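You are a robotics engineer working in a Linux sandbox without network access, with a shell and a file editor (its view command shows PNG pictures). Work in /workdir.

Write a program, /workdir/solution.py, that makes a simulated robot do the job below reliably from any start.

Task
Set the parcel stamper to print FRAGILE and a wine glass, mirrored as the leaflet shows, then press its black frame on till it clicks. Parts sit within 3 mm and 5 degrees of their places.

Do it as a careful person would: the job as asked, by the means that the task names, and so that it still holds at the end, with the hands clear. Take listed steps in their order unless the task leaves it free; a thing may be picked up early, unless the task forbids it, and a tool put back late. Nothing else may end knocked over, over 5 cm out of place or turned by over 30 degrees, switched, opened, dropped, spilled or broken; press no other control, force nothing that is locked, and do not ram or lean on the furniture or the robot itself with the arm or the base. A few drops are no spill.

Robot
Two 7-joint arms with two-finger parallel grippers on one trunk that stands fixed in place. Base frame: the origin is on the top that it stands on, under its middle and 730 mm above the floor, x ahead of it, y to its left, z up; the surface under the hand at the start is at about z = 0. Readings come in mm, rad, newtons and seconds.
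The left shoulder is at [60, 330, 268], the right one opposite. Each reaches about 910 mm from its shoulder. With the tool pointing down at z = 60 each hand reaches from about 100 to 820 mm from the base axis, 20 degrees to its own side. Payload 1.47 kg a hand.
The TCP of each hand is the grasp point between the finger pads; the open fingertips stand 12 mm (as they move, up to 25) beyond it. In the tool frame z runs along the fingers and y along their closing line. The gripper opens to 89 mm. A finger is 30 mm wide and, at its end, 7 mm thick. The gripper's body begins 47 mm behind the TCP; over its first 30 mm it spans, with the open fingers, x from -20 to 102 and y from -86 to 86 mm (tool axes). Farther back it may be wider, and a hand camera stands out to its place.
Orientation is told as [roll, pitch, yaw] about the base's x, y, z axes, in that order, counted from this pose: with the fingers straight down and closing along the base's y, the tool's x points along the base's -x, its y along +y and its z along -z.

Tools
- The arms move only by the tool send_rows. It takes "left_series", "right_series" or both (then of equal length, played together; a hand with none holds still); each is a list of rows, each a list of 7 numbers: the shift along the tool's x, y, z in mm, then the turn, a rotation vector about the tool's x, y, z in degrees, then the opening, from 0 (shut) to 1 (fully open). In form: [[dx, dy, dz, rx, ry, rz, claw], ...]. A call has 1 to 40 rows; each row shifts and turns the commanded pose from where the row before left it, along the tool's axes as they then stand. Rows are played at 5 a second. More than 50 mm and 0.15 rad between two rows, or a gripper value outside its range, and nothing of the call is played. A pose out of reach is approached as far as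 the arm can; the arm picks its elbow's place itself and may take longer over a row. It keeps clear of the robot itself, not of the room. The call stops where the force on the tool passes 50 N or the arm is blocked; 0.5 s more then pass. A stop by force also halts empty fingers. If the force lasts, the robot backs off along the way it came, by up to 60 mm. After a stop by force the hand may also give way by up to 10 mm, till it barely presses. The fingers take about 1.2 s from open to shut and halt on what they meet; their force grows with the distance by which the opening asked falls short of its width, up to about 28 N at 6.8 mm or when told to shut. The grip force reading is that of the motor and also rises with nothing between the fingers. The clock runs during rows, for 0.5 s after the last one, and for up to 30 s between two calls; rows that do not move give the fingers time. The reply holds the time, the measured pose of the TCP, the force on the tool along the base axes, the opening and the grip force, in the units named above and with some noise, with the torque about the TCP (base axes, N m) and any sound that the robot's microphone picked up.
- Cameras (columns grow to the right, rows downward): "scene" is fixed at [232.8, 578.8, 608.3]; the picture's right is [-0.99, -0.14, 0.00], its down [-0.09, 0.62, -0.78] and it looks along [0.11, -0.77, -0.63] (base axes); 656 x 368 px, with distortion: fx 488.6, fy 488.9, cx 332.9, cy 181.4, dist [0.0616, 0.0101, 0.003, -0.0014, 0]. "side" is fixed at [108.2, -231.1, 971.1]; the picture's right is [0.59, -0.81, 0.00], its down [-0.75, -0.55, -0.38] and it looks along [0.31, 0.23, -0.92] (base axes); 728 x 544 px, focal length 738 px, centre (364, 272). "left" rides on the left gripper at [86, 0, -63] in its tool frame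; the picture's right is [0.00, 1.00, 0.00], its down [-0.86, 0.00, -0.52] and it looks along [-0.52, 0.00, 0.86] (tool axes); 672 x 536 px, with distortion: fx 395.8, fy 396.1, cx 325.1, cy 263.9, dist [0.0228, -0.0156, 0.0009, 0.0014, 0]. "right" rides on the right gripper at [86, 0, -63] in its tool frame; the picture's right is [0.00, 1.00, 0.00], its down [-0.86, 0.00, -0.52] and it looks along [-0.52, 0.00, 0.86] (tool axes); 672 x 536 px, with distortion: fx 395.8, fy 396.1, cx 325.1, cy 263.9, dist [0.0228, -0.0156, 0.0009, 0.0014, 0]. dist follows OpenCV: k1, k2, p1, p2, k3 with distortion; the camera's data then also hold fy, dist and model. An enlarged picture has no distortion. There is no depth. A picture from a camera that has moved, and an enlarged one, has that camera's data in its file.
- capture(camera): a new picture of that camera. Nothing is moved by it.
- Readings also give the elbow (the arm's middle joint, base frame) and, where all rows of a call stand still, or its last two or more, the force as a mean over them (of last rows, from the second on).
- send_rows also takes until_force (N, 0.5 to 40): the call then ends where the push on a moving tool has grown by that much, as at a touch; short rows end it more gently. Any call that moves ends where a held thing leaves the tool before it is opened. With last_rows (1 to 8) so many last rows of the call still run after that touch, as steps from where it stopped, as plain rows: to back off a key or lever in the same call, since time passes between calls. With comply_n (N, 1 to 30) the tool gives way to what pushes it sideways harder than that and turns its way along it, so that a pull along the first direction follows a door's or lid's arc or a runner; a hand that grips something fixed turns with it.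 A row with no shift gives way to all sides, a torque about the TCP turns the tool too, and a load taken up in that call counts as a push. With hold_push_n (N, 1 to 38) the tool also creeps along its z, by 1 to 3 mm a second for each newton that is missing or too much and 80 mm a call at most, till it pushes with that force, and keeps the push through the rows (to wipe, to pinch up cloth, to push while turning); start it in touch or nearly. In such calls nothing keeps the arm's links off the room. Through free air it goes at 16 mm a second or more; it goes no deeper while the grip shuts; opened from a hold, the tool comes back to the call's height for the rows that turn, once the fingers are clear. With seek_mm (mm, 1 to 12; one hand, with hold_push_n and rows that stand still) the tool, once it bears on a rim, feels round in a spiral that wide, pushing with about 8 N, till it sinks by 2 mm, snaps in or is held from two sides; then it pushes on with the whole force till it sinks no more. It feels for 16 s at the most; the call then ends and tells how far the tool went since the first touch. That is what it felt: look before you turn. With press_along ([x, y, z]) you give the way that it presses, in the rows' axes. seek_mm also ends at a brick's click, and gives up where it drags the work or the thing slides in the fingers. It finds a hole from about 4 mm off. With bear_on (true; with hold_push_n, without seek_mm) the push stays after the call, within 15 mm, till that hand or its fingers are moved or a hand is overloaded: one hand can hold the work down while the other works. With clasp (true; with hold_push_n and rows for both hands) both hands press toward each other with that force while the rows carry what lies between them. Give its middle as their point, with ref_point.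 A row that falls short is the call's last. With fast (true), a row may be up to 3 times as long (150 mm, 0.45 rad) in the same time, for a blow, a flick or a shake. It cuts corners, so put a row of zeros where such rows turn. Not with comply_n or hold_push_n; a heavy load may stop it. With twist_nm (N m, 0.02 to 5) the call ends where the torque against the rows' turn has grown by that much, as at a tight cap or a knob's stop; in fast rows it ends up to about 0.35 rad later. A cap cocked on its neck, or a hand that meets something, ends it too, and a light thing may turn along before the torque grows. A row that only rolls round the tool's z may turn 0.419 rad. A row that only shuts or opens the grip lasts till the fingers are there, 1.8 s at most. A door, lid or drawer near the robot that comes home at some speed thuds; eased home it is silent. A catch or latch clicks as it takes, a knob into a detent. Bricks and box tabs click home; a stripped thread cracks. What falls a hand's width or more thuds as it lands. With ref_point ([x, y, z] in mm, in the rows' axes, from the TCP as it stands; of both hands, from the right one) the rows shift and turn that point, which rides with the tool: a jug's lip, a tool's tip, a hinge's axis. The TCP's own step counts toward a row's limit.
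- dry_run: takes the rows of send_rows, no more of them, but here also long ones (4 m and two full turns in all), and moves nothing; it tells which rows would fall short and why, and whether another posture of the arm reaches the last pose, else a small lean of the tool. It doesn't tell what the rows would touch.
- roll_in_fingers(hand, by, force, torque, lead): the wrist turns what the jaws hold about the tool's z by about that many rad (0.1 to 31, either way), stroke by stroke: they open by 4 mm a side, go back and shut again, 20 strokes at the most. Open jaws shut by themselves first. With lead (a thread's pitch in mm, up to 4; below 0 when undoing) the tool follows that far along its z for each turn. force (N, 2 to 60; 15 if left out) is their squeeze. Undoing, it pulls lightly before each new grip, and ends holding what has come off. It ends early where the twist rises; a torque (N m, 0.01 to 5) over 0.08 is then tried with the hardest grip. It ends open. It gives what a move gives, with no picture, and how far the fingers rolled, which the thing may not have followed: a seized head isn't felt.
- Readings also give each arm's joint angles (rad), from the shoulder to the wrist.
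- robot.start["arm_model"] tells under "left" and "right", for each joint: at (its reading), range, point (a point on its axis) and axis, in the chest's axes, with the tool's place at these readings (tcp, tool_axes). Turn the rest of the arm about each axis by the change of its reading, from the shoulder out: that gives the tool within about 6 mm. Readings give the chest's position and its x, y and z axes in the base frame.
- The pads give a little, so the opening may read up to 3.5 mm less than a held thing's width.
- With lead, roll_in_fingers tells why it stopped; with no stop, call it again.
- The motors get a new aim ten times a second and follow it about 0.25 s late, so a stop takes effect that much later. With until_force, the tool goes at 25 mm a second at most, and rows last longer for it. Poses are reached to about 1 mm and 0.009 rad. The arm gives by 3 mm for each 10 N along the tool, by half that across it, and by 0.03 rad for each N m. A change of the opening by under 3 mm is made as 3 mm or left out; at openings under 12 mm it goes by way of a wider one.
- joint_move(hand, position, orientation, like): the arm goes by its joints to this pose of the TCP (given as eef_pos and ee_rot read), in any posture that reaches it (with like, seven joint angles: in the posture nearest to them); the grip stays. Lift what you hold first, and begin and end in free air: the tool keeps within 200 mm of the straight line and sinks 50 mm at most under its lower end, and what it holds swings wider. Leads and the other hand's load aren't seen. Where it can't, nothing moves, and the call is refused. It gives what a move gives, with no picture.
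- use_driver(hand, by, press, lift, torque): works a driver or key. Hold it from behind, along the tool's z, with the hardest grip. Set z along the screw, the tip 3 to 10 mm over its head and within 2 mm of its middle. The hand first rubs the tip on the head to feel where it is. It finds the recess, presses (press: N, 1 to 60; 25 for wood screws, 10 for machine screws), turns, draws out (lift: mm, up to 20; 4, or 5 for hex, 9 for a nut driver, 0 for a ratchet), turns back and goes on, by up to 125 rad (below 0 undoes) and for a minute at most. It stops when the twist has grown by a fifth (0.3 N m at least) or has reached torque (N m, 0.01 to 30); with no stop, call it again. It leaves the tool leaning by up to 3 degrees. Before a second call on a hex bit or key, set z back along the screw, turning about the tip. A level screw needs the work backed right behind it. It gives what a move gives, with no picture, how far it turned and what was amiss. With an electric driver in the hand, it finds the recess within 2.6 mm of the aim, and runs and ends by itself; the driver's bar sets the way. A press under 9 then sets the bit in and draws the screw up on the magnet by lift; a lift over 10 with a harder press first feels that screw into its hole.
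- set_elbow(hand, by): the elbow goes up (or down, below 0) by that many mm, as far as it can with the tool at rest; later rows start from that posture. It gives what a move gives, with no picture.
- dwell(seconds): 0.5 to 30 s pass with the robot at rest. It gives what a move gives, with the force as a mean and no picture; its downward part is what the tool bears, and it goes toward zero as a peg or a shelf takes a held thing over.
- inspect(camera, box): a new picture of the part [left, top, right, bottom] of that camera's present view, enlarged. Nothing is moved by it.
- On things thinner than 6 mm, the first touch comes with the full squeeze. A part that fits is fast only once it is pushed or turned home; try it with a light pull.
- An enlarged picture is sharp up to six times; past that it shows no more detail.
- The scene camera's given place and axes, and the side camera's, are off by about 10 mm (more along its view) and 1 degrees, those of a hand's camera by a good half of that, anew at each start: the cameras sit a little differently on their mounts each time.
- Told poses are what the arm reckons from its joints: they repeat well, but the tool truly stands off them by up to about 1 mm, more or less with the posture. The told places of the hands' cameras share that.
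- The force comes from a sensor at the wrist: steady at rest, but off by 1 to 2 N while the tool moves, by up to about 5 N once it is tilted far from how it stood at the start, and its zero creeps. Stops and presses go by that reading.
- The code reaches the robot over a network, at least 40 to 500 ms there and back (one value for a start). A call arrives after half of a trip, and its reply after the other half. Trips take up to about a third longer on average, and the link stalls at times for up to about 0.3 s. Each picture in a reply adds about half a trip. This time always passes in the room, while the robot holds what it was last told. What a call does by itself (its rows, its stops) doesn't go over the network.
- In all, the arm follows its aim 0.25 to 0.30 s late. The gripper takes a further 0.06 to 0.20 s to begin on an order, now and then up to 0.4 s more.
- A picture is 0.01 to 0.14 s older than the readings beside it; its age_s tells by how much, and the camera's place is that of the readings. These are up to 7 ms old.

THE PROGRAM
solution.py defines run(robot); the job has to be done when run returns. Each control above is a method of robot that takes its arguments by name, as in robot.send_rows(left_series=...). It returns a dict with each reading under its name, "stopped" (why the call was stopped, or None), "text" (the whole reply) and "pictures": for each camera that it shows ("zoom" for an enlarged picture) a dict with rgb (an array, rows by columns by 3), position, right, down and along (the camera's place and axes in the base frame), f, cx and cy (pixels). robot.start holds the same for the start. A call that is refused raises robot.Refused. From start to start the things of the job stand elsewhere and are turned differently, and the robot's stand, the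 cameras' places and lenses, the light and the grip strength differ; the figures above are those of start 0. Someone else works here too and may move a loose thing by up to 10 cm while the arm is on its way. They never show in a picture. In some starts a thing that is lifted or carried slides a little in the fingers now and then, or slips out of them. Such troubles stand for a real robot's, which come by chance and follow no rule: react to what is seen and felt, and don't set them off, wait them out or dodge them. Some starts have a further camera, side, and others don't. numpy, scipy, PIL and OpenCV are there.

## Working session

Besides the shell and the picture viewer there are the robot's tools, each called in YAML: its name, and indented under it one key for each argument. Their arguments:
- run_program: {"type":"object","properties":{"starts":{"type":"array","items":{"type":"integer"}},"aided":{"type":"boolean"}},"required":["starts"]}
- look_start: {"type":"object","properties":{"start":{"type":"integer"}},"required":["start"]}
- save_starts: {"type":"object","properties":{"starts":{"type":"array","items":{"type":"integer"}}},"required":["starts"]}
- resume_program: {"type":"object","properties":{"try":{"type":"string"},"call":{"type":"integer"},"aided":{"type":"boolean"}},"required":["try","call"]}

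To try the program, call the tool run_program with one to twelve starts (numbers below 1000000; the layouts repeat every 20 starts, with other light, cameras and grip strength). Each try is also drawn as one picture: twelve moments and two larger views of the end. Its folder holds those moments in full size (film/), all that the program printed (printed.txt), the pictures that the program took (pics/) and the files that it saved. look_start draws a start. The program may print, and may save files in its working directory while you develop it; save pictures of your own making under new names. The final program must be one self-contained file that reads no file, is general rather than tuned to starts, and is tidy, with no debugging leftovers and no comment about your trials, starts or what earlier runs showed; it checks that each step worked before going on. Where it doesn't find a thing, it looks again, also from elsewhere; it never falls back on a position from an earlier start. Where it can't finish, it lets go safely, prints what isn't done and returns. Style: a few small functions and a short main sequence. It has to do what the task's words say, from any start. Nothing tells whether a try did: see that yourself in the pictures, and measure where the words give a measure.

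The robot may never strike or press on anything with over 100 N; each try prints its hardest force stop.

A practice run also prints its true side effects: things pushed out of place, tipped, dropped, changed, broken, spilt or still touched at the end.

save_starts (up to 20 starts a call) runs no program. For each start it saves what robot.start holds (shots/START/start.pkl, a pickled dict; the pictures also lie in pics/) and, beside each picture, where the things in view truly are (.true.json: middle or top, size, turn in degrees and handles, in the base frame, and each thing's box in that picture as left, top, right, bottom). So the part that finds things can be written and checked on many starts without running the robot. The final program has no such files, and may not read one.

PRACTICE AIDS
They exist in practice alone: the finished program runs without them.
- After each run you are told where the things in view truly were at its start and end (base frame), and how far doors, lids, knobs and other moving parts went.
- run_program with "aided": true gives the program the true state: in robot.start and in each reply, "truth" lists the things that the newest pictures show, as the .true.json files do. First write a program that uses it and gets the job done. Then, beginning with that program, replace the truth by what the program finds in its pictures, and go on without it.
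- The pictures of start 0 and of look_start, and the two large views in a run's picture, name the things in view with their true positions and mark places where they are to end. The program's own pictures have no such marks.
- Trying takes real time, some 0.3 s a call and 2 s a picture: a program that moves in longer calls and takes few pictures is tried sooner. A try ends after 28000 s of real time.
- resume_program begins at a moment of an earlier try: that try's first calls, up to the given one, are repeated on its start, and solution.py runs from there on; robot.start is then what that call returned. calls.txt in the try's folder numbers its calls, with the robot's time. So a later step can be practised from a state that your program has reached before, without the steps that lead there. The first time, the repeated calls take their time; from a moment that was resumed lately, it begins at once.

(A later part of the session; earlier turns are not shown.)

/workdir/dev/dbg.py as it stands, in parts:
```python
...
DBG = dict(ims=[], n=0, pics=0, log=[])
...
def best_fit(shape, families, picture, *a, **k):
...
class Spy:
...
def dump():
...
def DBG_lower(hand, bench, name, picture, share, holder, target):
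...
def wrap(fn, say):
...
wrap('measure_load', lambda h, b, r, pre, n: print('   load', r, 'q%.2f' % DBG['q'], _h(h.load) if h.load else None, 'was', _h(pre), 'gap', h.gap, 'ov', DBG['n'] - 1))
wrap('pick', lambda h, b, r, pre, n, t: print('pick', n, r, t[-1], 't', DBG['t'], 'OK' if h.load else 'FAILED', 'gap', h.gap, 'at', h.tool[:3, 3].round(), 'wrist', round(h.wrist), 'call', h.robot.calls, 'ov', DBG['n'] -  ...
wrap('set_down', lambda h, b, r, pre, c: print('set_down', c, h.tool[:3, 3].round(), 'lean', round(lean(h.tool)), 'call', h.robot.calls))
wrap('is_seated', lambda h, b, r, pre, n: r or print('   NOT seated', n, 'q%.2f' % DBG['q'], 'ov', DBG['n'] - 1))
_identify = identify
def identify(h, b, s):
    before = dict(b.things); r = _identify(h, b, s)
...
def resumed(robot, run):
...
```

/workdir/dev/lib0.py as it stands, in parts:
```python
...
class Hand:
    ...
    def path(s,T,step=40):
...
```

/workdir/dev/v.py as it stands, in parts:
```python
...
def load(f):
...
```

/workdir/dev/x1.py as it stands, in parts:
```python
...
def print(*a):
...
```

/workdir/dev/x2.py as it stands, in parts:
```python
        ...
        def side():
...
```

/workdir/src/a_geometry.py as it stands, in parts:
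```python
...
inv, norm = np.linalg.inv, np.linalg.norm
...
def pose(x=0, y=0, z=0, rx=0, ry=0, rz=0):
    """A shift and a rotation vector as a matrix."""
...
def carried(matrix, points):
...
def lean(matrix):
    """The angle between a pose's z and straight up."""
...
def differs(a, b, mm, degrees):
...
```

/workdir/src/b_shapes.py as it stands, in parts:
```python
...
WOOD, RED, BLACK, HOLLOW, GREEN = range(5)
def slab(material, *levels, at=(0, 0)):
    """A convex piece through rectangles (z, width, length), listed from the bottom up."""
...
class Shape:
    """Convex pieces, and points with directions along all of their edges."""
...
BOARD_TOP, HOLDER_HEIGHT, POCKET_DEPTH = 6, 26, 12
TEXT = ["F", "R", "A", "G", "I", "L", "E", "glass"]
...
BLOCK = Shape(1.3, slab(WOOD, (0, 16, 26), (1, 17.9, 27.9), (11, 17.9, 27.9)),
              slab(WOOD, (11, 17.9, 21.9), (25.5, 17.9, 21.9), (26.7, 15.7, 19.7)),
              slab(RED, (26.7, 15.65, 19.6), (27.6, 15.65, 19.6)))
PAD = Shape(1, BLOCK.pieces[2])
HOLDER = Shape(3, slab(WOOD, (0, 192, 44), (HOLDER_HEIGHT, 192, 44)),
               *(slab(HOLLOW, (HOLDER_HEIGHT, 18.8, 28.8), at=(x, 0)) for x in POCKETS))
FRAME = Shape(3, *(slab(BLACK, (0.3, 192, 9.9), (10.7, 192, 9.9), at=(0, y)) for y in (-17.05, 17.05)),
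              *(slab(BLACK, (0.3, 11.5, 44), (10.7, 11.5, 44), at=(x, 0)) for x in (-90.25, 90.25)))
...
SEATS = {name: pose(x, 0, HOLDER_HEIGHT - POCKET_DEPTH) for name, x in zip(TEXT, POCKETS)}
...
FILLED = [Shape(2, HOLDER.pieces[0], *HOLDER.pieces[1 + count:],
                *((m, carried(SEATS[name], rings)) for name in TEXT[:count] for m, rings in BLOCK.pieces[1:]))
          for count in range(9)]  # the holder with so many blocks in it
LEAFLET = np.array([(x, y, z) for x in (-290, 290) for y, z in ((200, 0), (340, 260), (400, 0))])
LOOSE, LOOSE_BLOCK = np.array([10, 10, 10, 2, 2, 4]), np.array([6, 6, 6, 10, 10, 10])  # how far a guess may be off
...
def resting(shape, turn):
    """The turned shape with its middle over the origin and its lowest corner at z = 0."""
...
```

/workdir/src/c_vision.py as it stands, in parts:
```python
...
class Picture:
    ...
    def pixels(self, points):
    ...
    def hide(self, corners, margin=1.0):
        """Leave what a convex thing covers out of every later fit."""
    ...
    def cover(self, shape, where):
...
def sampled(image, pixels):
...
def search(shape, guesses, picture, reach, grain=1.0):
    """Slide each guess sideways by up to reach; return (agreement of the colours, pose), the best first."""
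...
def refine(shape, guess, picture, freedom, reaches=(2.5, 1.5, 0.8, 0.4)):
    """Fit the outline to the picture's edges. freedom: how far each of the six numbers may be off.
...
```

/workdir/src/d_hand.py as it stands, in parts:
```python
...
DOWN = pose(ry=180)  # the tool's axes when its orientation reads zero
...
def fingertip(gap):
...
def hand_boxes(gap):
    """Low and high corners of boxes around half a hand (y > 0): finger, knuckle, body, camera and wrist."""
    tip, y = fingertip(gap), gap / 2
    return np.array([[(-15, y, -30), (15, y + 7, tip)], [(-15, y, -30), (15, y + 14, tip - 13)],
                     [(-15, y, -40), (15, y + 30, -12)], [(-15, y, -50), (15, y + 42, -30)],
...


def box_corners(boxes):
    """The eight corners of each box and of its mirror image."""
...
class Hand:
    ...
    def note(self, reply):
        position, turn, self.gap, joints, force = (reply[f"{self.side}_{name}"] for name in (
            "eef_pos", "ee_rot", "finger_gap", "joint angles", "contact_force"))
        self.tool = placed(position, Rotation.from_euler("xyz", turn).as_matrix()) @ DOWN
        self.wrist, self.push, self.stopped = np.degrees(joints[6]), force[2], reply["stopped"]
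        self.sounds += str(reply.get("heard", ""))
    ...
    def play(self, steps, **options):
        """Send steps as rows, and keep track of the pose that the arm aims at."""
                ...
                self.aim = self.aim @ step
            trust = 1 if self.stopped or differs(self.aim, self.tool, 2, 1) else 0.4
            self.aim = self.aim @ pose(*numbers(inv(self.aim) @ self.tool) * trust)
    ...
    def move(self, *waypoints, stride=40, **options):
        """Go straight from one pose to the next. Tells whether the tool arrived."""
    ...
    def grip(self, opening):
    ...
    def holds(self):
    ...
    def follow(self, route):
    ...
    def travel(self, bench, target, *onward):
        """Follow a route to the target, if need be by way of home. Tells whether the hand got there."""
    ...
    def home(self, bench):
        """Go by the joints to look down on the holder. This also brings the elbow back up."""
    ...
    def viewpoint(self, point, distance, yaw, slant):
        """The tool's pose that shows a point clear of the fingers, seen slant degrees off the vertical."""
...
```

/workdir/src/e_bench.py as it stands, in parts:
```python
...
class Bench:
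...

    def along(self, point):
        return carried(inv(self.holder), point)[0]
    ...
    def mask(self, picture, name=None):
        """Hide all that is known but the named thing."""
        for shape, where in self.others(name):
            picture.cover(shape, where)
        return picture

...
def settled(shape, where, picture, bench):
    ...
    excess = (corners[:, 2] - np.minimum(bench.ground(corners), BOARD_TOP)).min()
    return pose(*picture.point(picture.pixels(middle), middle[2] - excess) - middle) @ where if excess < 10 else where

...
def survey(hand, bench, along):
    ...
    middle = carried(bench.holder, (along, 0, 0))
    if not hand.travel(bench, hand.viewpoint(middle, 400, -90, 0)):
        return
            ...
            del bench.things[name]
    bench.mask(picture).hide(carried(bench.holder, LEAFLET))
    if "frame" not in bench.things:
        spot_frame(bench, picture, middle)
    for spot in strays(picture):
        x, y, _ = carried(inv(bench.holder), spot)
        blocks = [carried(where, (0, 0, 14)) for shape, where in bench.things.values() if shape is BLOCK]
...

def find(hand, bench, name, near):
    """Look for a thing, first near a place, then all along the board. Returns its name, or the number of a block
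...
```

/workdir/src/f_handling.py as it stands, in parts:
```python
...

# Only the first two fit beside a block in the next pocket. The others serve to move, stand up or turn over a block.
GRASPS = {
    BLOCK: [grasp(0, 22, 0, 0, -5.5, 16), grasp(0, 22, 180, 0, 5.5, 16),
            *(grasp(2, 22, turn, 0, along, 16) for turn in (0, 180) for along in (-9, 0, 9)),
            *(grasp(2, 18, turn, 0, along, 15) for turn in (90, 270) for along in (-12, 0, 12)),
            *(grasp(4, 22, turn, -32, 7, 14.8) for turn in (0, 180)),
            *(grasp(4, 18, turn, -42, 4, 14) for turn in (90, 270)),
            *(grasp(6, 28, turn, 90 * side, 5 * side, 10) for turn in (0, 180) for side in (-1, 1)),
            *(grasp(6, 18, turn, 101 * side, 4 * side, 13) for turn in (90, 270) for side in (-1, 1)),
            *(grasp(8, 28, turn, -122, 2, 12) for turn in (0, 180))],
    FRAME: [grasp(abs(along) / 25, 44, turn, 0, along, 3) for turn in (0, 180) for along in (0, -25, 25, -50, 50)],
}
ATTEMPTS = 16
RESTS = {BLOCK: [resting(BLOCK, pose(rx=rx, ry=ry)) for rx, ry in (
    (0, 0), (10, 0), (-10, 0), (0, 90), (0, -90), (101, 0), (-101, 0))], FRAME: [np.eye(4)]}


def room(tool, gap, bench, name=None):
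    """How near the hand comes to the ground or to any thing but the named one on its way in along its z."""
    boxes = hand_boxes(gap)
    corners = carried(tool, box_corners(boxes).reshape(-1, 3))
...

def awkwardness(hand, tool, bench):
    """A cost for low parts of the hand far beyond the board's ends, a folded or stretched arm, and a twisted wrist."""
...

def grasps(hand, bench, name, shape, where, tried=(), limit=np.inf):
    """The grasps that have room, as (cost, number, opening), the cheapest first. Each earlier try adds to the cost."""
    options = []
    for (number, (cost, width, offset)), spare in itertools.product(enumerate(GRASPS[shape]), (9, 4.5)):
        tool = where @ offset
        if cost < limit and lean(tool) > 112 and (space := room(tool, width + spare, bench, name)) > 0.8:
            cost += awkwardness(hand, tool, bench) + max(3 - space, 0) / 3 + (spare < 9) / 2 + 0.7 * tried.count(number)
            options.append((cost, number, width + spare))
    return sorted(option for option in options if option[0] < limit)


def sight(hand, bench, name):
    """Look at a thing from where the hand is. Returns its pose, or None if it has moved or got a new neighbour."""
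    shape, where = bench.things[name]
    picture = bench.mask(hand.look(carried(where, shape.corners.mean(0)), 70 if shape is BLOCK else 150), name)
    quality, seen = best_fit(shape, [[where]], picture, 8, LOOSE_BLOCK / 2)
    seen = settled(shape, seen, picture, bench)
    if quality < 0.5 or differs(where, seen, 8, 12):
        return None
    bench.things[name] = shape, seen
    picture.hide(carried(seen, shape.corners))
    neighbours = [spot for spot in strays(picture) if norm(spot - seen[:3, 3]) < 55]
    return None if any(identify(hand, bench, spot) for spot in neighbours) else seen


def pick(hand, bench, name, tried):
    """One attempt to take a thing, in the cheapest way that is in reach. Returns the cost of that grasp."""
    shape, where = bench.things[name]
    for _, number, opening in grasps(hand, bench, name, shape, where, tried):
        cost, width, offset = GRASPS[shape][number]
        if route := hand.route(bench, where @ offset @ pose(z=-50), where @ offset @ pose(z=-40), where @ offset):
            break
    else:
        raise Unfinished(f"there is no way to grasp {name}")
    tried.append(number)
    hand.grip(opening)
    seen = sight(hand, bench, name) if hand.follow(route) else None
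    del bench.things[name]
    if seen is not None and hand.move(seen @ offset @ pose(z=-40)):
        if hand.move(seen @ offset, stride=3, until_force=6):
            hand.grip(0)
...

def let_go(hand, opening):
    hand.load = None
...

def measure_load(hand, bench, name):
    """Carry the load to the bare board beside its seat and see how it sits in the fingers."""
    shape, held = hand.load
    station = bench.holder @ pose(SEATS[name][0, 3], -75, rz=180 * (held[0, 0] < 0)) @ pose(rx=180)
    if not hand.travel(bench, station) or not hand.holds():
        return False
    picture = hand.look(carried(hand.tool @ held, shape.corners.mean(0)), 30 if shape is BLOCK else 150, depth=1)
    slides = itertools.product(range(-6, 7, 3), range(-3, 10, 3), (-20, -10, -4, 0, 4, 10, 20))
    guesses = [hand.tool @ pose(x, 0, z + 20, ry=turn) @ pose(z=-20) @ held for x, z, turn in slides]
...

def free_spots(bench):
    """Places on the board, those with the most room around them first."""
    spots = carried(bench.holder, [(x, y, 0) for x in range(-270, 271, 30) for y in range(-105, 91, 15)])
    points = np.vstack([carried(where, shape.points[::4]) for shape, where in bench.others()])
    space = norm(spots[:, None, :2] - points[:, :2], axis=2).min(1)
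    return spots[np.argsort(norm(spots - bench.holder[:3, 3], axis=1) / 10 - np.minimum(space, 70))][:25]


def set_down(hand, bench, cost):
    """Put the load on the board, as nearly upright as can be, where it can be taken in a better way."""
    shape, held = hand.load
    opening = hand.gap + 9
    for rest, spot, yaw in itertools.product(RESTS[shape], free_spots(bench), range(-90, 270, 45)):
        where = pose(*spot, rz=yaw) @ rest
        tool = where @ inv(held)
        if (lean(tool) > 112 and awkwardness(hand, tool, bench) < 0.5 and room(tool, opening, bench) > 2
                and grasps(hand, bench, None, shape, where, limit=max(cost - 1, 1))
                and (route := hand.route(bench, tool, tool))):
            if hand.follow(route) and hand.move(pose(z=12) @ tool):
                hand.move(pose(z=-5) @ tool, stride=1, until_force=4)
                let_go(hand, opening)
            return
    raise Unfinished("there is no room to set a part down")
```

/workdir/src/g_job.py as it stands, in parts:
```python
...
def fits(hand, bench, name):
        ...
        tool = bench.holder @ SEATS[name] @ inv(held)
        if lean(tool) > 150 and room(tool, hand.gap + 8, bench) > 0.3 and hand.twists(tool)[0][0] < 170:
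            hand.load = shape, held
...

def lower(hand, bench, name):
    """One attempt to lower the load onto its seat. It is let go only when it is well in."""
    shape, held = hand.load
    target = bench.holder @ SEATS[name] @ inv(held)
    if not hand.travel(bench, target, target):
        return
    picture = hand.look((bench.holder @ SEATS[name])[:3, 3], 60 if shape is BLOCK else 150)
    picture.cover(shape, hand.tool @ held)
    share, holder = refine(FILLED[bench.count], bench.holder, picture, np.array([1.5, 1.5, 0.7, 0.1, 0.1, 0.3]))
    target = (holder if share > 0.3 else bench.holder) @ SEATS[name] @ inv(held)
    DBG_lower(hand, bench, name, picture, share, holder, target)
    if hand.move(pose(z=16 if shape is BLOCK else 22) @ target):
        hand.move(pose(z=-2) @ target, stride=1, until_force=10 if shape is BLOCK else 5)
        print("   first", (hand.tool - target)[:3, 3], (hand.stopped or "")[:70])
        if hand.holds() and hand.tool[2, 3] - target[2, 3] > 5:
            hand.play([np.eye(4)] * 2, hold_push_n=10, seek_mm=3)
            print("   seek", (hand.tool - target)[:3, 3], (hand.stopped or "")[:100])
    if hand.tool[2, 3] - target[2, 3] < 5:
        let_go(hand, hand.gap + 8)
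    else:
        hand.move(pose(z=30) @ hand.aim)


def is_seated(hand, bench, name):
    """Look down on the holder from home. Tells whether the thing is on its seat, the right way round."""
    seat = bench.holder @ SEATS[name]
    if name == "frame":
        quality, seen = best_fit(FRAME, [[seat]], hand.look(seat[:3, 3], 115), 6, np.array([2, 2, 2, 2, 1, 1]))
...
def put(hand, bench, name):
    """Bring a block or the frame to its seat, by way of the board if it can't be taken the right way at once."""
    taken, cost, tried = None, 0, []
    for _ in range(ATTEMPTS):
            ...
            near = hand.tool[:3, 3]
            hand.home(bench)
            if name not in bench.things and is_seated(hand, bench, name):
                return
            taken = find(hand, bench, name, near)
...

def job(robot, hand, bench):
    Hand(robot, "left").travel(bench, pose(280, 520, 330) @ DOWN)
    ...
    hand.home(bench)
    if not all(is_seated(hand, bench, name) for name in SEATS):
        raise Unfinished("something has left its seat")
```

View /workdir/dev/m1.png

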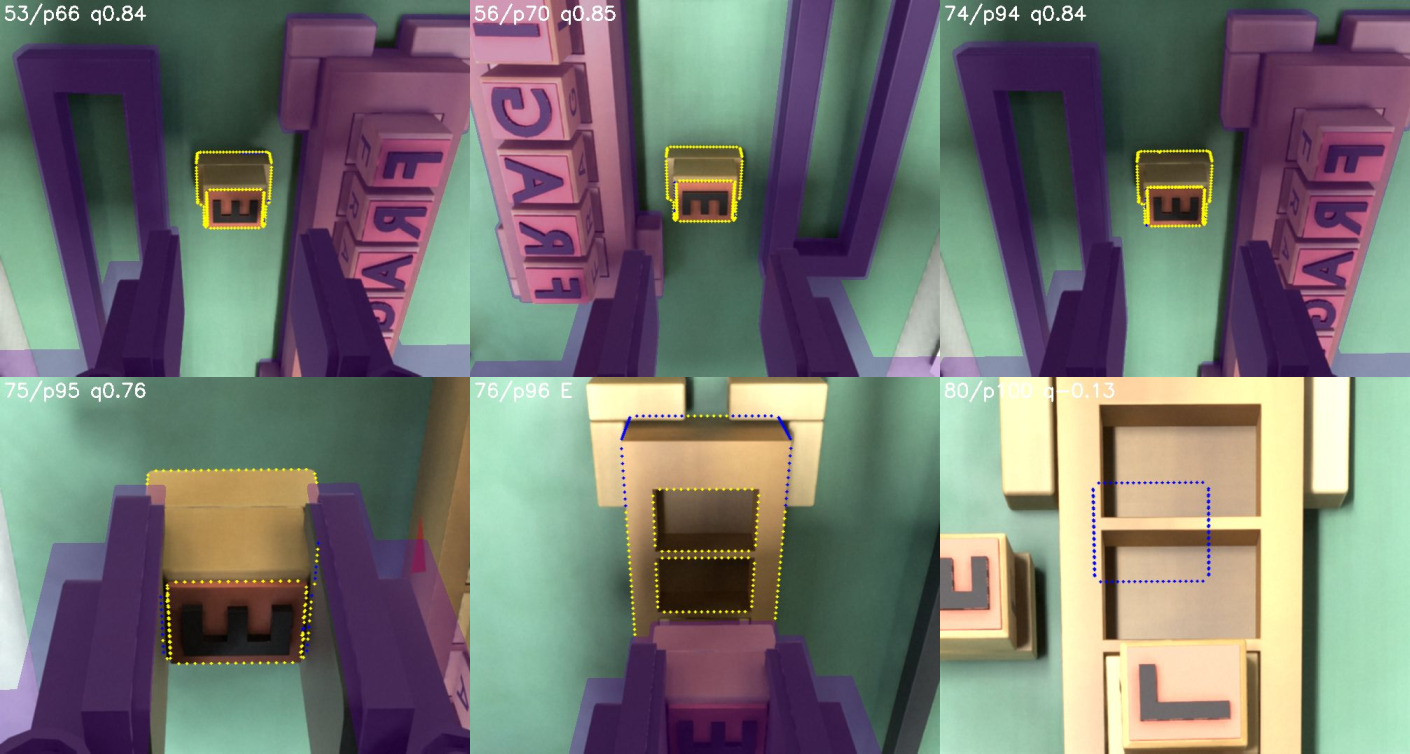

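```bash
cd /workdir; cat > dev/ins.py <<'E'
import pickle,sys,re,glob,numpy as np
np.set_printoptions(precision=2,suppress=True,linewidth=170)
rows=[]
for d in sorted(glob.glob(f'/workdir/runs/{sys.argv[1]}_start*')):
    L=pickle.load(open(d+'/calls.pkl','rb')); txt=open(d+'/log.txt').read().split('\n')
    idx=[i for i,(n,k,r) in enumerate(L) if k.get('until_force')==10]
    firsts=[]; 
    for j,l in enumerate(txt):
        if l.startswith('   first') and 'frame' not in txt[j-3]:
            v=lambda s:np.array(re.search(r'\[([^]]*)\]',s).group(1).split(),float)
            firsts.append((v(l),v(txt[j+1]) if 'seek' in txt[j+1] else None,v(txt[j-1]),v(txt[j-2]),v(txt[j-2].split('was')[1])))
    for i,(f,s,h,ld,nom) in zip(idx,firsts):
        end=np.array(L[i][2]['right_eef_pos']); tgt=end-f; pre=np.array(L[i-1][2]['right_eef_pos'])-tgt
        yaw=np.degrees(L[i][2]['right_ee_rot'][2]); rp=np.degrees(L[i][2]['right_ee_rot'][:2])
        fin=s if s is not None else f
        rel=np.array(L[i+1+(s is not None)][2]['right_eef_pos'])-tgt
        rows.append((d[-2:],yaw,pre,f,s,rel,h,ld-nom))
        if len(sys.argv)>2: print(d[-2:],round(yaw),'pre',pre[:2],'first',f,'seek',s,'holder',h[:3],'load',(ld-nom))
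for sg in (-1,1):
    R=[r for r in rows if np.sign(r[1])==sg]
    print('yaw',sg*90,len(R),'miss',sum(r[4] is not None for r in R))
    print(' pre',np.mean([r[2] for r in R],0),np.std([r[2] for r in R],0))
    print(' ok end',np.mean([r[3] for r in R if r[4] is None],0),np.std([r[3] for r in R if r[4] is None],0))
    M=[r for r in R if r[4] is not None and r[4][2]<5]
    print(' miss first',np.mean([r[3] for r in M],0),' seek end',np.mean([r[4] for r in M],0),np.std([r[4] for r in M],0),'pre',np.mean([r[2] for r in M],0))
    print(' holder',np.mean([r[6] for r in R],0),np.std([r[6] for r in R],0),'load',np.mean([r[7] for r in R],0),np.std([r[7] for r in R],0))
E
python3 dev/ins.py 011; python3 dev/ins.py 011 v | grep -v 'seek None' | head -24
```

```text
yaw -90 33 miss 10
 pre [ 0.06  0.04 16.07] [0.53 0.41 0.42]
 ok end [0.35 0.26 1.02] [0.47 0.31 1.18]
 miss first [ 0.57  0.13 11.85]  seek end [-0.74  0.14  1.14] [0.63 0.82 0.65] pre [ 0.28  0.19 16.18]
 holder [ 0.46  0.03 -0.08  0.04] [0.66 0.49 0.24 0.11] load [ 0.48  0.03 -0.9   0.07] [0.8  0.62 0.86 0.36]
yaw 90 48 miss 12
 pre [-0.06  0.09 16.09] [0.58 0.3  0.43]
 ok end [0.3  0.18 0.43] [0.43 0.29 0.34]
 miss first [ 0.58 -0.07 11.11]  seek end [-0.62 -1.05  0.39] [1.08 1.08 0.38] pre [ 0.27  0.   15.99]
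 holder [-0.13 -0.22  0.06  0.07] [0.86 0.57 0.23 0.23] load [ 0.17  0.06 -0.68  0.32] [0.85 0.44 0.99 0.36]
t1 90 pre [-0.5   0.19] first [-0.2  -0.21 10.75] seek [ 2.2  -3.91  0.45] holder [-0.95 -0.14  0.02] load [ 0.97  0.34 -1.96  0.02]
11 -90 pre [-0.06  0.43] first [ 0.44  0.13 13.58] seek [0.44 1.83 2.28] holder [0.26 0.2  0.04] load [ 2.26  0.47 -1.8   1.09]
11 90 pre [-0.16  0.06] first [ 0.64  0.46 11.39] seek [-1.66 -0.34  0.49] holder [1.02 0.2  0.22] load [ 0.58 -0.33 -1.3   0.31]
11 90 pre [-0.29 -0.05] first [ 0.71  0.05 10.78] seek [-0.19  0.65  0.78] holder [ 0.52 -0.45  0.29] load [-0.39 -0.62 -1.37  0.73]
12 -90 pre [0.25 0.23] first [ 0.65  0.33 11.47] seek [-0.45  0.43  0.37] holder [-0.19  0.44  0.09] load [ 0.25 -0.23 -1.58  0.24]
14 90 pre [0.43 0.04] first [ 0.83  0.04 11.09] seek [-0.27 -1.16 -0.11] holder [-1.03  0.06  0.24] load [-0.25 -0.34 -0.93  0.07]
14 90 pre [ 1.1  -0.18] first [ 1.   -0.28 11.86] seek [ 0.1  -0.88  1.06] holder [-0.35 -0.15 -0.3 ] load [-0.06 -0.31 -1.78  1.39]
14 -90 pre [0.32 0.65] first [ 0.82 -0.15 11.42] seek [-1.78  0.55  1.42] holder [0.7  0.49 0.16] load [-0.18  0.77 -1.85  0.6 ]
19 -90 pre [-0.22  0.47] first [ 0.38  0.37 11.52] seek [-0.82 -0.63  1.12] holder [-0.14  0.45 -0.45] load [-1.    0.86 -1.09  0.23]
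t2 90 pre [ 0.53 -0.57] first [ 0.93 -0.47 11.22] seek [-1.67 -0.67  0.32] holder [0.04 0.46 0.04] load [ 0.28  0.17 -1.23  0.47]
t2 -90 pre [0.13 0.47] first [ 0.23  0.37 10.89] seek [-0.87 -0.53  0.29] holder [ 0.89 -0.82 -0.2 ] load [ 0.65 -0.63 -0.17 -0.28]
t2 -90 pre [0.6  0.29] first [ 0.1   0.29 10.76] seek [-1.4   1.39 10.36] holder [ 0.87 -0.59 -0.  ] load [-0.52 -0.38 -1.33  0.03]
t2 -90 pre [0.57 0.06] first [ 1.47  0.56 14.83] seek [ 2.37 -0.64 10.73] holder [-0.32 -0.76  0.11] load [ 0.04 -0.16 -0.5   0.3 ]
t3 -90 pre [ 0.02 -0.13] first [ 0.32  0.17 11.17] seek [-1.38 -0.43  0.57] holder [-0.18  0.2  -0.1 ] load [-0.14 -0.98 -0.75 -0.16]
t3 90 pre [0.67 0.65] first [-0.03  0.15 10.67] seek [-1.83 -0.75 -0.23] holder [-0.85  0.66  0.4 ] load [ 0.04  0.95 -0.31  0.18]
t4 90 pre [-0.56 -0.02] first [ 0.14 -0.02 10.88] seek [ 0.04 -2.32  0.58] holder [ 0.36 -1.21 -0.19] load [-0.7   0.55  1.93 -0.04]
t4 90 pre [ 0.68 -0.27] first [ 1.08 -0.27 11.48] seek [-0.82 -1.17  0.58] holder [ 1.95 -0.77 -0.05] load [-0.76  0.26 -1.07 -0.02]
t4 90 pre [-0.53 -0.61] first [ 0.17 -0.41 10.99] seek [-1.23 -0.31  0.29] holder [ 2.36 -0.67  0.38] load [-1.14  0.35 -1.11  0.36]
t4 -90 pre [ 0.54 -0.6 ] first [ 0.84 -0.3  11.93] seek [-0.36 -0.7   1.33] holder [ 2.09 -0.26 -0.92] load [ 1.67  0.69  0.23 -0.02]
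t7 90 pre [0.76 0.37] first [ 1.06 -0.03 11.24] seek [-0.64 -0.93  0.64] holder [-0.78  0.09  0.08] load [ 0.53 -0.72 -1.61  0.99]
t7 90 pre [1.07 0.4 ] first [ 0.67  0.2  10.99] seek [-1.53 -0.8  -0.21] holder [-0.54  0.1   0.35] load [ 0.98 -0.18 -1.12  0.15]
t7 -90 pre [1.22 0.  ] first [ 0.92  0.1  12.83] seek [-0.68  0.6   1.73] holder [ 0.94 -0.59  0.06] load [ 0.1   0.09 -0.4   0.17]
yaw -90 33 miss 10
 pre [ 0.06  0.04 16.07] [0.53 0.41 0.42]
```

```bash
cd /workdir; cat > dev/ed.py <<'E'
def sub(path, old, new):
    s=open(path).read(); assert s.count(old)==1, (path, old[:50], s.count(old)); open(path,'w').write(s.replace(old,new))
def cut(path, a, b, new):
    s=open(path).read(); i=s.index(a); j=s.index(b,i) if b else len(s); open(path,'w').write(s[:i]+new+s[j:])
E
cp -r src dev/src_011; python3 - <<'E'
import sys; sys.path.insert(0,'dev')
from ed import *
sub('src/b_shapes.py','PAD = Shape(1, BLOCK.pieces[2])\n','PAD = Shape(1, BLOCK.pieces[2])\nLUMP = Shape(3, slab(WOOD, (0, 28, 28), (50, 28, 28)))  # a block of which only the place is known\n')
D='src/d_hand.py'
sub(D,'(15, y + 14, tip - 13)','(15, y + 14, tip - 10)')
sub(D,'self.gap, joints, force =','self.gap, joints, force =')
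sub(D,'self.wrist, self.push, self.stopped = np.degrees(joints[6]), force[2], reply["stopped"]','self.wrist, self.force, self.stopped = np.degrees(joints[6]), np.array(force), reply["stopped"]')
sub(D,'trust = 1 if self.stopped or differs','trust = 1 if self.stopped or "hold_push_n" in options or differs')
E_='src/e_bench.py'
sub(E_,'''        """Hide all that is known but the named thing."""
        for shape, where in self.others(name):
            picture.cover(shape, where)
''','''        """Hide all wooden things that are known but the named one."""
        for shape, where in self.others(name):
            if shape is not FRAME:
                picture.cover(shape, where)
''')
sub(E_,'if excess < 10 else where','if excess < 7 else where')
sub(E_,'if not hand.travel(bench, hand.viewpoint(middle, 400, -90, 0)):','if not hand.travel(bench, hand.viewpoint(middle, 400, -90, max(along - 150, 0) / 10)):')
sub(E_,'''    bench.mask(picture).hide(carried(bench.holder, LEAFLET))
    if "frame" not in bench.things:
        spot_frame(bench, picture, middle)
    for spot in strays(picture):
''','''    picture.hide(carried(bench.holder, LEAFLET))
    if "frame" not in bench.things:
        spot_frame(bench, picture, middle)
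    for spot in strays(bench.mask(picture)):
''')
cut(E_,'def find(hand',None,'''def view_holder(hand, bench):
    """Look down from home, follow the holder if it has shifted, and return its top with a pixel to the millimetre."""
    hand.home(bench)
    picture = hand.look(carried(bench.holder, (0, 0, HOLDER_HEIGHT)), 125)
    freedom = np.array([3, 3, 0.01, 0.01, 0.01, 1])
    share, where = refine(FILLED[bench.count], bench.holder, picture, freedom, (4, 2.5, 1.5, 0.8, 0.4))
    if share > 0.5 and differs(where, bench.holder, 1.5, 0.7):
        bench.holder = where
    x, y = np.meshgrid(np.arange(-112, 113), np.arange(-32, 33))
    top = sampled(picture.rgb, picture.pixels(carried(bench.holder, np.dstack([x, y, np.full_like(x, 35)]))))
    return np.log(cv2.GaussianBlur(top, (0, 0), 1.5) + 10)


def spot_lump(hand, bench, before):
    """Note a block that has come to lie on the holder, by where its top has changed most."""
    change = view_holder(hand, bench) - before
    change = norm(change - np.median(change, (0, 1)), axis=2)
    _, most, _, (x, y) = cv2.minMaxLoc(cv2.GaussianBlur(change, (0, 0), 8, borderType=cv2.BORDER_CONSTANT))
    DBG_lump(hand, bench, change, most, x, y)
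    if most > 0.15:
        bench.things[next(bench.numbers)] = LUMP, bench.holder @ pose(x - 112, y - 32)


def find(hand, bench, name, before):
    """Look for a thing, first near the hand, then all along the board and on the holder. Returns its name, or
    the number of a block that can't be read as it lies but must be one of those that are missing."""
    for along in (np.clip(bench.along(hand.tool[:3, 3]), -330, 330), 0, 265, -265, 130, -130, 380, -380, None):
        missing = [sign for sign in TEXT[bench.count:] if sign not in bench.things]
        if name in bench.things or name in missing and len(bench.unread()) >= len(missing):
            break
        if along is not None:
            survey(hand, bench, along)
        elif name in missing:
            spot_lump(hand, bench, before)
    if name in bench.things:
        return name
    if name in TEXT and bench.unread():
        return bench.unread()[-1]
    raise Unfinished(f"{name} wasn't found")
''')
sub(E_,'''    def along(self, point):''','''    def unread(self):
        return [name for name in self.things if isinstance(name, int)]

    def along(self, point):''')

F='src/f_handling.py'
cut(F,'# Only the first two','def room(','''# Only the first two fit beside a block in the next pocket. The others serve to move, stand up or turn over a block.
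GRASPS = {
    BLOCK: [grasp(0, 22, 0, 0, -5.5, 16), grasp(0, 22, 180, 0, 5.5, 16),
            *(grasp(2, 22, turn, 0, along, 16) for turn in (0, 180) for along in (-9, 0, 9)),
            *(grasp(2, 18, turn, 0, along, 15) for turn in (90, 270) for along in (-12, 0, 12)),
            *(grasp(4, 22, turn, -32, 7, 14.8) for turn in (0, 180)),
            *(grasp(4, 18, turn, -42, 4, 14) for turn in (90, 270)),
            *(grasp(6, 28, turn, 90 * side, 5 * side, 10) for turn in (0, 180) for side in (-1, 1)),
            *(grasp(6.5, 28, turn, 90 * side, side, 15) for turn in (0, 180) for side in (-1, 1)),
            *(grasp(6, 18, turn, 101 * side, 4 * side, 13) for turn in (90, 270) for side in (-1, 1)),
            *(grasp(9, 28, turn, -122, 2, 12) for turn in (0, 180))],
    LUMP: [grasp(9 + height / 8 + abs(along) / 6 + (turn % 180 > 0) / 2, 36, turn, 0, along, height)
           for height in (3, 14, 28, 46) for turn in range(0, 360, 30) for along in (0, -6, 6, -12, 12)],
    FRAME: [grasp(abs(along) / 25, 44, turn, 0, along, 3) for turn in (0, 180) for along in (0, -25, 25, -50, 50)],
}
ATTEMPTS = 16
ELBOWROOM = 560  # from the holder's middle along the board; what stands farther out isn't known


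''')
cut(F,'def room(','def awkwardness','''def room(tool, gaps, bench, name=None):
    """How near the hand comes to the ground or to any thing but the named one: on its way in along its z, and while
    the fingers move between two gaps."""
    boxes = hand_boxes(max(gaps))
    corners = carried(tool, box_corners(boxes).reshape(-1, 3))
    points = np.vstack([carried(inv(tool) @ where, shape.points) for shape, where in bench.others(name)])
    points[:, 1], boxes[:4, 0, 1], boxes[:, 0, 2] = abs(points[:, 1]), min(gaps) / 2, -1000
    outside = np.maximum(boxes[:, None, 0] - points, points - boxes[:, None, 1]).max(2)
    outreach = abs(carried(inv(bench.holder), corners)[:, 0]).max()
    return min(outside.min(), (corners[:, 2] - bench.ground(corners)).min(), ELBOWROOM - outreach)


''')
cut(F,'def grasps(','def let_go','''def grasps(hand, bench, name, shape, where, tried=(), limit=np.inf):
    """The grasps that have room, as (cost, number, opening), the cheapest first. Each earlier try adds to the cost."""
    options = []
    for (number, (cost, width, offset)), spare in itertools.product(enumerate(GRASPS[shape]), (9, 4.5)):
        tool, gaps = where @ offset, (16 if shape is LUMP else width, width + spare)
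        if cost < limit and lean(tool) > 112 and (space := room(tool, gaps, bench, name)) > 0.8:
            cost += awkwardness(hand, tool, bench) + max(3 - space, 0) / 3 + (spare < 9) / 2 + 1.2 * tried.count(number)
            options.append((cost, number, width + spare))
    return sorted(options)


def plan_grasp(hand, bench, name, tried):
    """The cheapest grasp that is in reach, as (number, opening, route). A block that has none is taken as a lump."""
    shape, where = bench.things[name]
    for _, number, opening in grasps(hand, bench, name, shape, where, tried):
        tool = where @ GRASPS[shape][number][2]
        if route := hand.route(bench, tool @ pose(z=-50), tool @ pose(z=-40), tool):
            return number, opening, route
    if shape is not BLOCK:
        raise Unfinished("there is no way to grasp a part")
    bench.things[name] = LUMP, bench.holder @ pose(*carried(inv(bench.holder) @ where, (0, 0, 13))[:2])
    return plan_grasp(hand, bench, name, tried)


def sight(hand, bench, name):
    """Look at a thing from where the hand is, and note its pose. Tells whether it and its neighbours are unmoved."""
    shape, where = bench.things.pop(name)
    picture = bench.mask(hand.look(carried(where, shape.corners.mean(0)), 70 if shape is BLOCK else 150))
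    quality, seen = best_fit(shape, [[where]], picture, 8, LOOSE_BLOCK / 2)
    if quality < 0.5:
        return False
    seen = settled(shape, seen, picture, bench)
    bench.things[name] = shape, seen
    picture.hide(carried(seen, shape.corners))
    neighbours = [spot for spot in strays(picture) if norm(spot - seen[:3, 3]) < 55]
    return not differs(where, seen, 8, 12) and not any(identify(hand, bench, spot) for spot in neighbours)


def pick(hand, bench, name, tried):
    """One attempt to take a thing. tried lists the grasps that have failed since the last one that held."""
    hand.home(bench)
    number, opening, route = plan_grasp(hand, bench, name, tried)
    tried.append(number)
    hand.grip(opening)
    if not hand.follow(route) or bench.things[name][0] is not LUMP and not sight(hand, bench, name):
        return
    shape, where = bench.things.pop(name)
    _, width, offset = GRASPS[shape][number]
    if hand.move(where @ offset @ pose(z=-40)):
        hand.move(where @ offset, stride=3, until_force=6)
    if not differs(hand.tool, where @ offset, 4, 2):
        hand.grip(0)
        hand.load = shape, inv(offset)
    if hand.holds() and hand.gap < width + 2 and hand.move(pose(z=30) @ hand.aim, stride=15):
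        tried.clear()
    else:
        let_go(hand, opening)


''')
cut(F,'def measure_load','    picture = hand.look(carried(hand.tool','''def measure_load(hand, bench, name):
    """Carry the load to the board beside its seat and see how it sits in the fingers. Tells whether that was seen."""
    shape, held = hand.load
    behind = shape is FRAME and carried(inv(bench.holder), hand.tool[:3, 3])[1] > 0
    station = bench.holder @ pose(SEATS[name][0, 3], 75 if behind else -75, rz=180 * (held[0, 0] < 0)) @ pose(rx=180)
    if shape is LUMP or not hand.travel(bench, station) or not hand.holds():
        return False
''')
cut(F,'def free_spots',None,'''def free_spots(bench):
    """Places on the board that are near the holder and have room around them."""
    spots = carried(bench.holder, [(x, y, 0) for x in range(-270, 271, 45) for y in range(-100, 101, 25)])
    points = np.vstack([carried(where, shape.points[::4]) for shape, where in bench.others()])
    space = norm(spots[:, None, :2] - points[:, :2], axis=2).min(1)
    return spots[np.argsort(norm(spots - bench.holder[:3, 3], axis=1) / 20 - np.minimum(space, 65))][:14]


def release_pose(hand):
    """The tool's pose over the origin that brings the load down nearly upright, or else on its side."""
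    shape, held = hand.load
    options = []
    for pitch in range(-66, 67, 3):
        tool = resting(shape, pose(ry=pitch) @ DOWN @ held) @ inv(held)
        fall = max(0, 1.5 - carried(tool, box_corners(hand_boxes(hand.gap)))[..., 2].min())
        tilt = lean(tool @ held)
        options.append((min(tilt, 32 + abs(tilt - 95)) + 4 * fall, pose(z=fall) @ tool))
    return min(options, key=lambda option: option[0])[1]


def set_down(hand, bench):
    """Put the load on the board, at a place and turn from which it can be taken in a better way."""
    def cost(tool):
        following = grasps(hand, bench, None, shape, tool @ held, limit=6)
        return awkwardness(hand, tool, bench) + (following[0][0] if following else 10)

    (shape, held), opening, release = hand.load, hand.gap + 9, release_pose(hand)
    tools = [pose(*spot, rz=yaw) @ release for spot in free_spots(bench) for yaw in range(-90, 270, 45)]
    for tool in sorted((tool for tool in tools if room(tool, (hand.gap, opening), bench) > 1), key=cost):
        if hand.travel(bench, tool, tool) and hand.move(pose(z=12) @ tool):
            hand.move(pose(z=-48) @ tool, stride=1.6, until_force=4)
            let_go(hand, opening)
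        if not hand.holds():
            return
    raise Unfinished("there is no room to set a part down")
''')

G='src/g_job.py'
sub(G,'room(tool, hand.gap + 8, bench) > 0.3','room(tool, (hand.gap, hand.gap + 8), bench) > 0.7')
cut(G,'def lower(','def is_seated','''def lower(hand, bench, name):
    """One attempt to lower the load onto its seat. It is let go only when it is well in; tells whether it was."""
    shape, held = hand.load
    target = bench.holder @ SEATS[name] @ inv(held)
    if not hand.travel(bench, target, target):
        return False
    picture = hand.look((bench.holder @ SEATS[name])[:3, 3], 60 if shape is BLOCK else 150)
    picture.cover(shape, hand.tool @ held)
    share, holder = refine(FILLED[bench.count], bench.holder, picture, np.array([1.5, 1.5, 0.7, 0.1, 0.1, 0.3]))
    target = pose(-0.4) @ (holder if share > 0.3 else bench.holder) @ SEATS[name] @ inv(held)  # the arm gives outward
    DBG_lower(hand, bench, name, picture, share, holder, target)
    if hand.move(pose(z=16 if shape is BLOCK else 22) @ target):
        hand.move(pose(z=-2) @ target, stride=1, until_force=10 if shape is BLOCK else 5)
        print("   first", (hand.tool - target)[:3, 3], (hand.stopped or "")[:70])
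        for feel in ({}, {"seek_mm": 2}):
            if hand.holds() and hand.tool[2, 3] - target[2, 3] > 5:
                hand.play([np.eye(4)] * 2, hold_push_n=12, **feel)
                print("   seek", feel, (hand.tool - target)[:3, 3], (hand.stopped or "")[:100])
    if hand.holds() and hand.tool[2, 3] - target[2, 3] < 5:
        let_go(hand, hand.gap + 8)
        return True
    hand.move(pose(z=30) @ hand.aim)
    return False


''')
sub(G,'''    seat = bench.holder @ SEATS[name]
    if name == "frame":''','''    hand.home(bench)
    seat = bench.holder @ SEATS[name]
    if name == "frame":''')
cut(G,'    taken, cost, tried = None','def job(','''    before, taken, tried = view_holder(hand, bench), None, []
    for _ in range(ATTEMPTS):
        if not hand.holds():
            taken = find(hand, bench, name, before)
            pick(hand, bench, taken, tried)
        if hand.holds() and measure_load(hand, bench, name) and taken == name and fits(hand, bench, name):
            if lower(hand, bench, name) and is_seated(hand, bench, name):
                return
        elif hand.holds():
            set_down(hand, bench)
    raise Unfinished(f"{name} couldn't be put in place")


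def clicked(hand):
    return hand.sounds.rfind("snap") > hand.sounds.rfind("pop")


def press_frame(hand, bench):
    """Press on both rails with the fingertips, harder and harder and giving way sideways, till the frame clicks."""
    touch = bench.holder @ SEATS["frame"] @ pose(z=11, rz=180) @ pose(rx=180) @ pose(z=-fingertip(30))
    for along in (0, 50, -50, 0):
        hand.grip(30)
        if hand.travel(bench, touch @ pose(along)) and hand.move(touch @ pose(along, 0, -5)):
            rest = hand.force
            for _ in range(20):
                push = hand.force - rest
                if push[2] > (18 if clicked(hand) else 44):
                    break
                hand.play([inv(hand.aim) @ pose(*0.3 * push[:2], -1.4) @ hand.aim])
            print("   pressed", hand.force, (hand.tool - touch)[:3, 3], hand.sounds)
            hand.move(pose(z=50) @ hand.aim)
        if clicked(hand):
            return
    raise Unfinished("the frame didn't click")


''')
sub(G,'''    hand.home(bench)
    if not all(is_seated''','''    if not all(is_seated''')
sub('dev/dbg.py',"lambda h, b, r, pre, c: print('set_down', c,","lambda h, b, r, pre: print('set_down',")
sub('dev/dbg.py',"print('pick', n, r, t[-1], 't', DBG['t'],","print('pick', n, DBG['grasp'], 't', DBG['t'],")
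sub('dev/dbg.py',"_identify = identify\n",'''wrap('plan_grasp', lambda h, b, r, pre, n, t: DBG.update(grasp=('LUMP' if b.things[n][0] is LUMP else '', r[0], r[1])))
def DBG_lump(h, b, change, most, x, y):
    print('   lump', round(most, 3), x - 112, y - 32, 'ov', DBG['n']); cv2.imwrite('ov%03d.jpg' % DBG['n'], cv2.resize(np.uint8(np.clip(change * 200, 0, 255)), None, fx=3, fy=3)); DBG['n'] += 1
_identify = identify
''')
E
cat > dev/x3.py <<'E'
import builtins
LINES = []
def print(*a):
    LINES.append(' '.join(str(x) for x in a))
def run(robot):
    robot = Spy(robot)
    hand, bench = resumed(robot, RUN); bench.count = 8
    try:
        press_frame(hand, bench); end = [is_seated(hand, bench, n) for n in SEATS]
    except Exception:
        end = traceback.format_exc()[-700:]
    dump(); builtins.print('\n'.join(LINES), end)
E
echo 'RUN="011_start4"' > dev/r.py; python3 dev/build.py dev/dbg.py dev/r.py dev/x3.py; python3 dev/calls.py 011_start4 238 248 | cut -c1-120
```

```text
1017 lines
238 337.6 24 rows {'until_force': 5} [361.7, -182.5, 61.4] [ 0.   0.  90.2] q [ 0.6 -0.1 -0.1  2.7 -0.   0.5  2. ] F [-0
239 339.1 1 rows {} [361.1, -182.9, 60.1] [ 0.3  0.4 90.2] q [ 0.6 -0.1 -0.1  2.7 -0.   0.5  2. ] F [-0.4, -0.4, 0.1] ga
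240 340.0 1 rows {} [361.5, -182.8, 100.3] [ 0.2  0.3 90.3] q [ 0.6 -0.2 -0.1  2.7 -0.   0.7  2.1] F [-0.3, -0.8, 0.2] g
241 341.2 3 rows {} [361.6, -182.6, 189.7] [ 0.2  0.3 90.3] q [ 0.6 -0.4 -0.1  2.6 -0.1  1.   2.1] F [-0.3, -0.2, 0.1] g
242 joint_move {'hand': 'right', 'position': [361.9669293462514, -235.71226381933207, 213.00264424593507], 'orientation'
243 inspect {'camera': 'right', 'box': [107, 15, 531, 353]}
244 347.6 1 rows {} [361.9, -235.7, 212.6] [ -0.1  21.3 -89.9] q [ 0.6 -0.6 -0.5  2.6  0.1  1.  -1.4] F [-0.3, -0.2, 0.0
245 dry_run 3 every row is in reach
246 349.9 4 rows {} [363.4, -179.6, 90.9] [  0.   0. -90.] q [ 0.7 -0.2 -0.2  2.7 -0.1  0.6 -1.1] F [-0.3, -0.5, 0.4] ga
247 351.5 1 rows {} [362.7, -178.9, 73.8] [  0.    0.  -89.9] q [ 0.7 -0.1 -0.2  2.7 -0.1  0.6 -1.1] F [-0.4, -0.3, -0.1
248 352.5 2 rows {} [362.9, -178.8, 72.6] [  0.    0.  -89.9] q [ 0.7 -0.1 -0.2  2.7 -0.1  0.6 -1.1] F [-0.5, -0.4, -0.1
```

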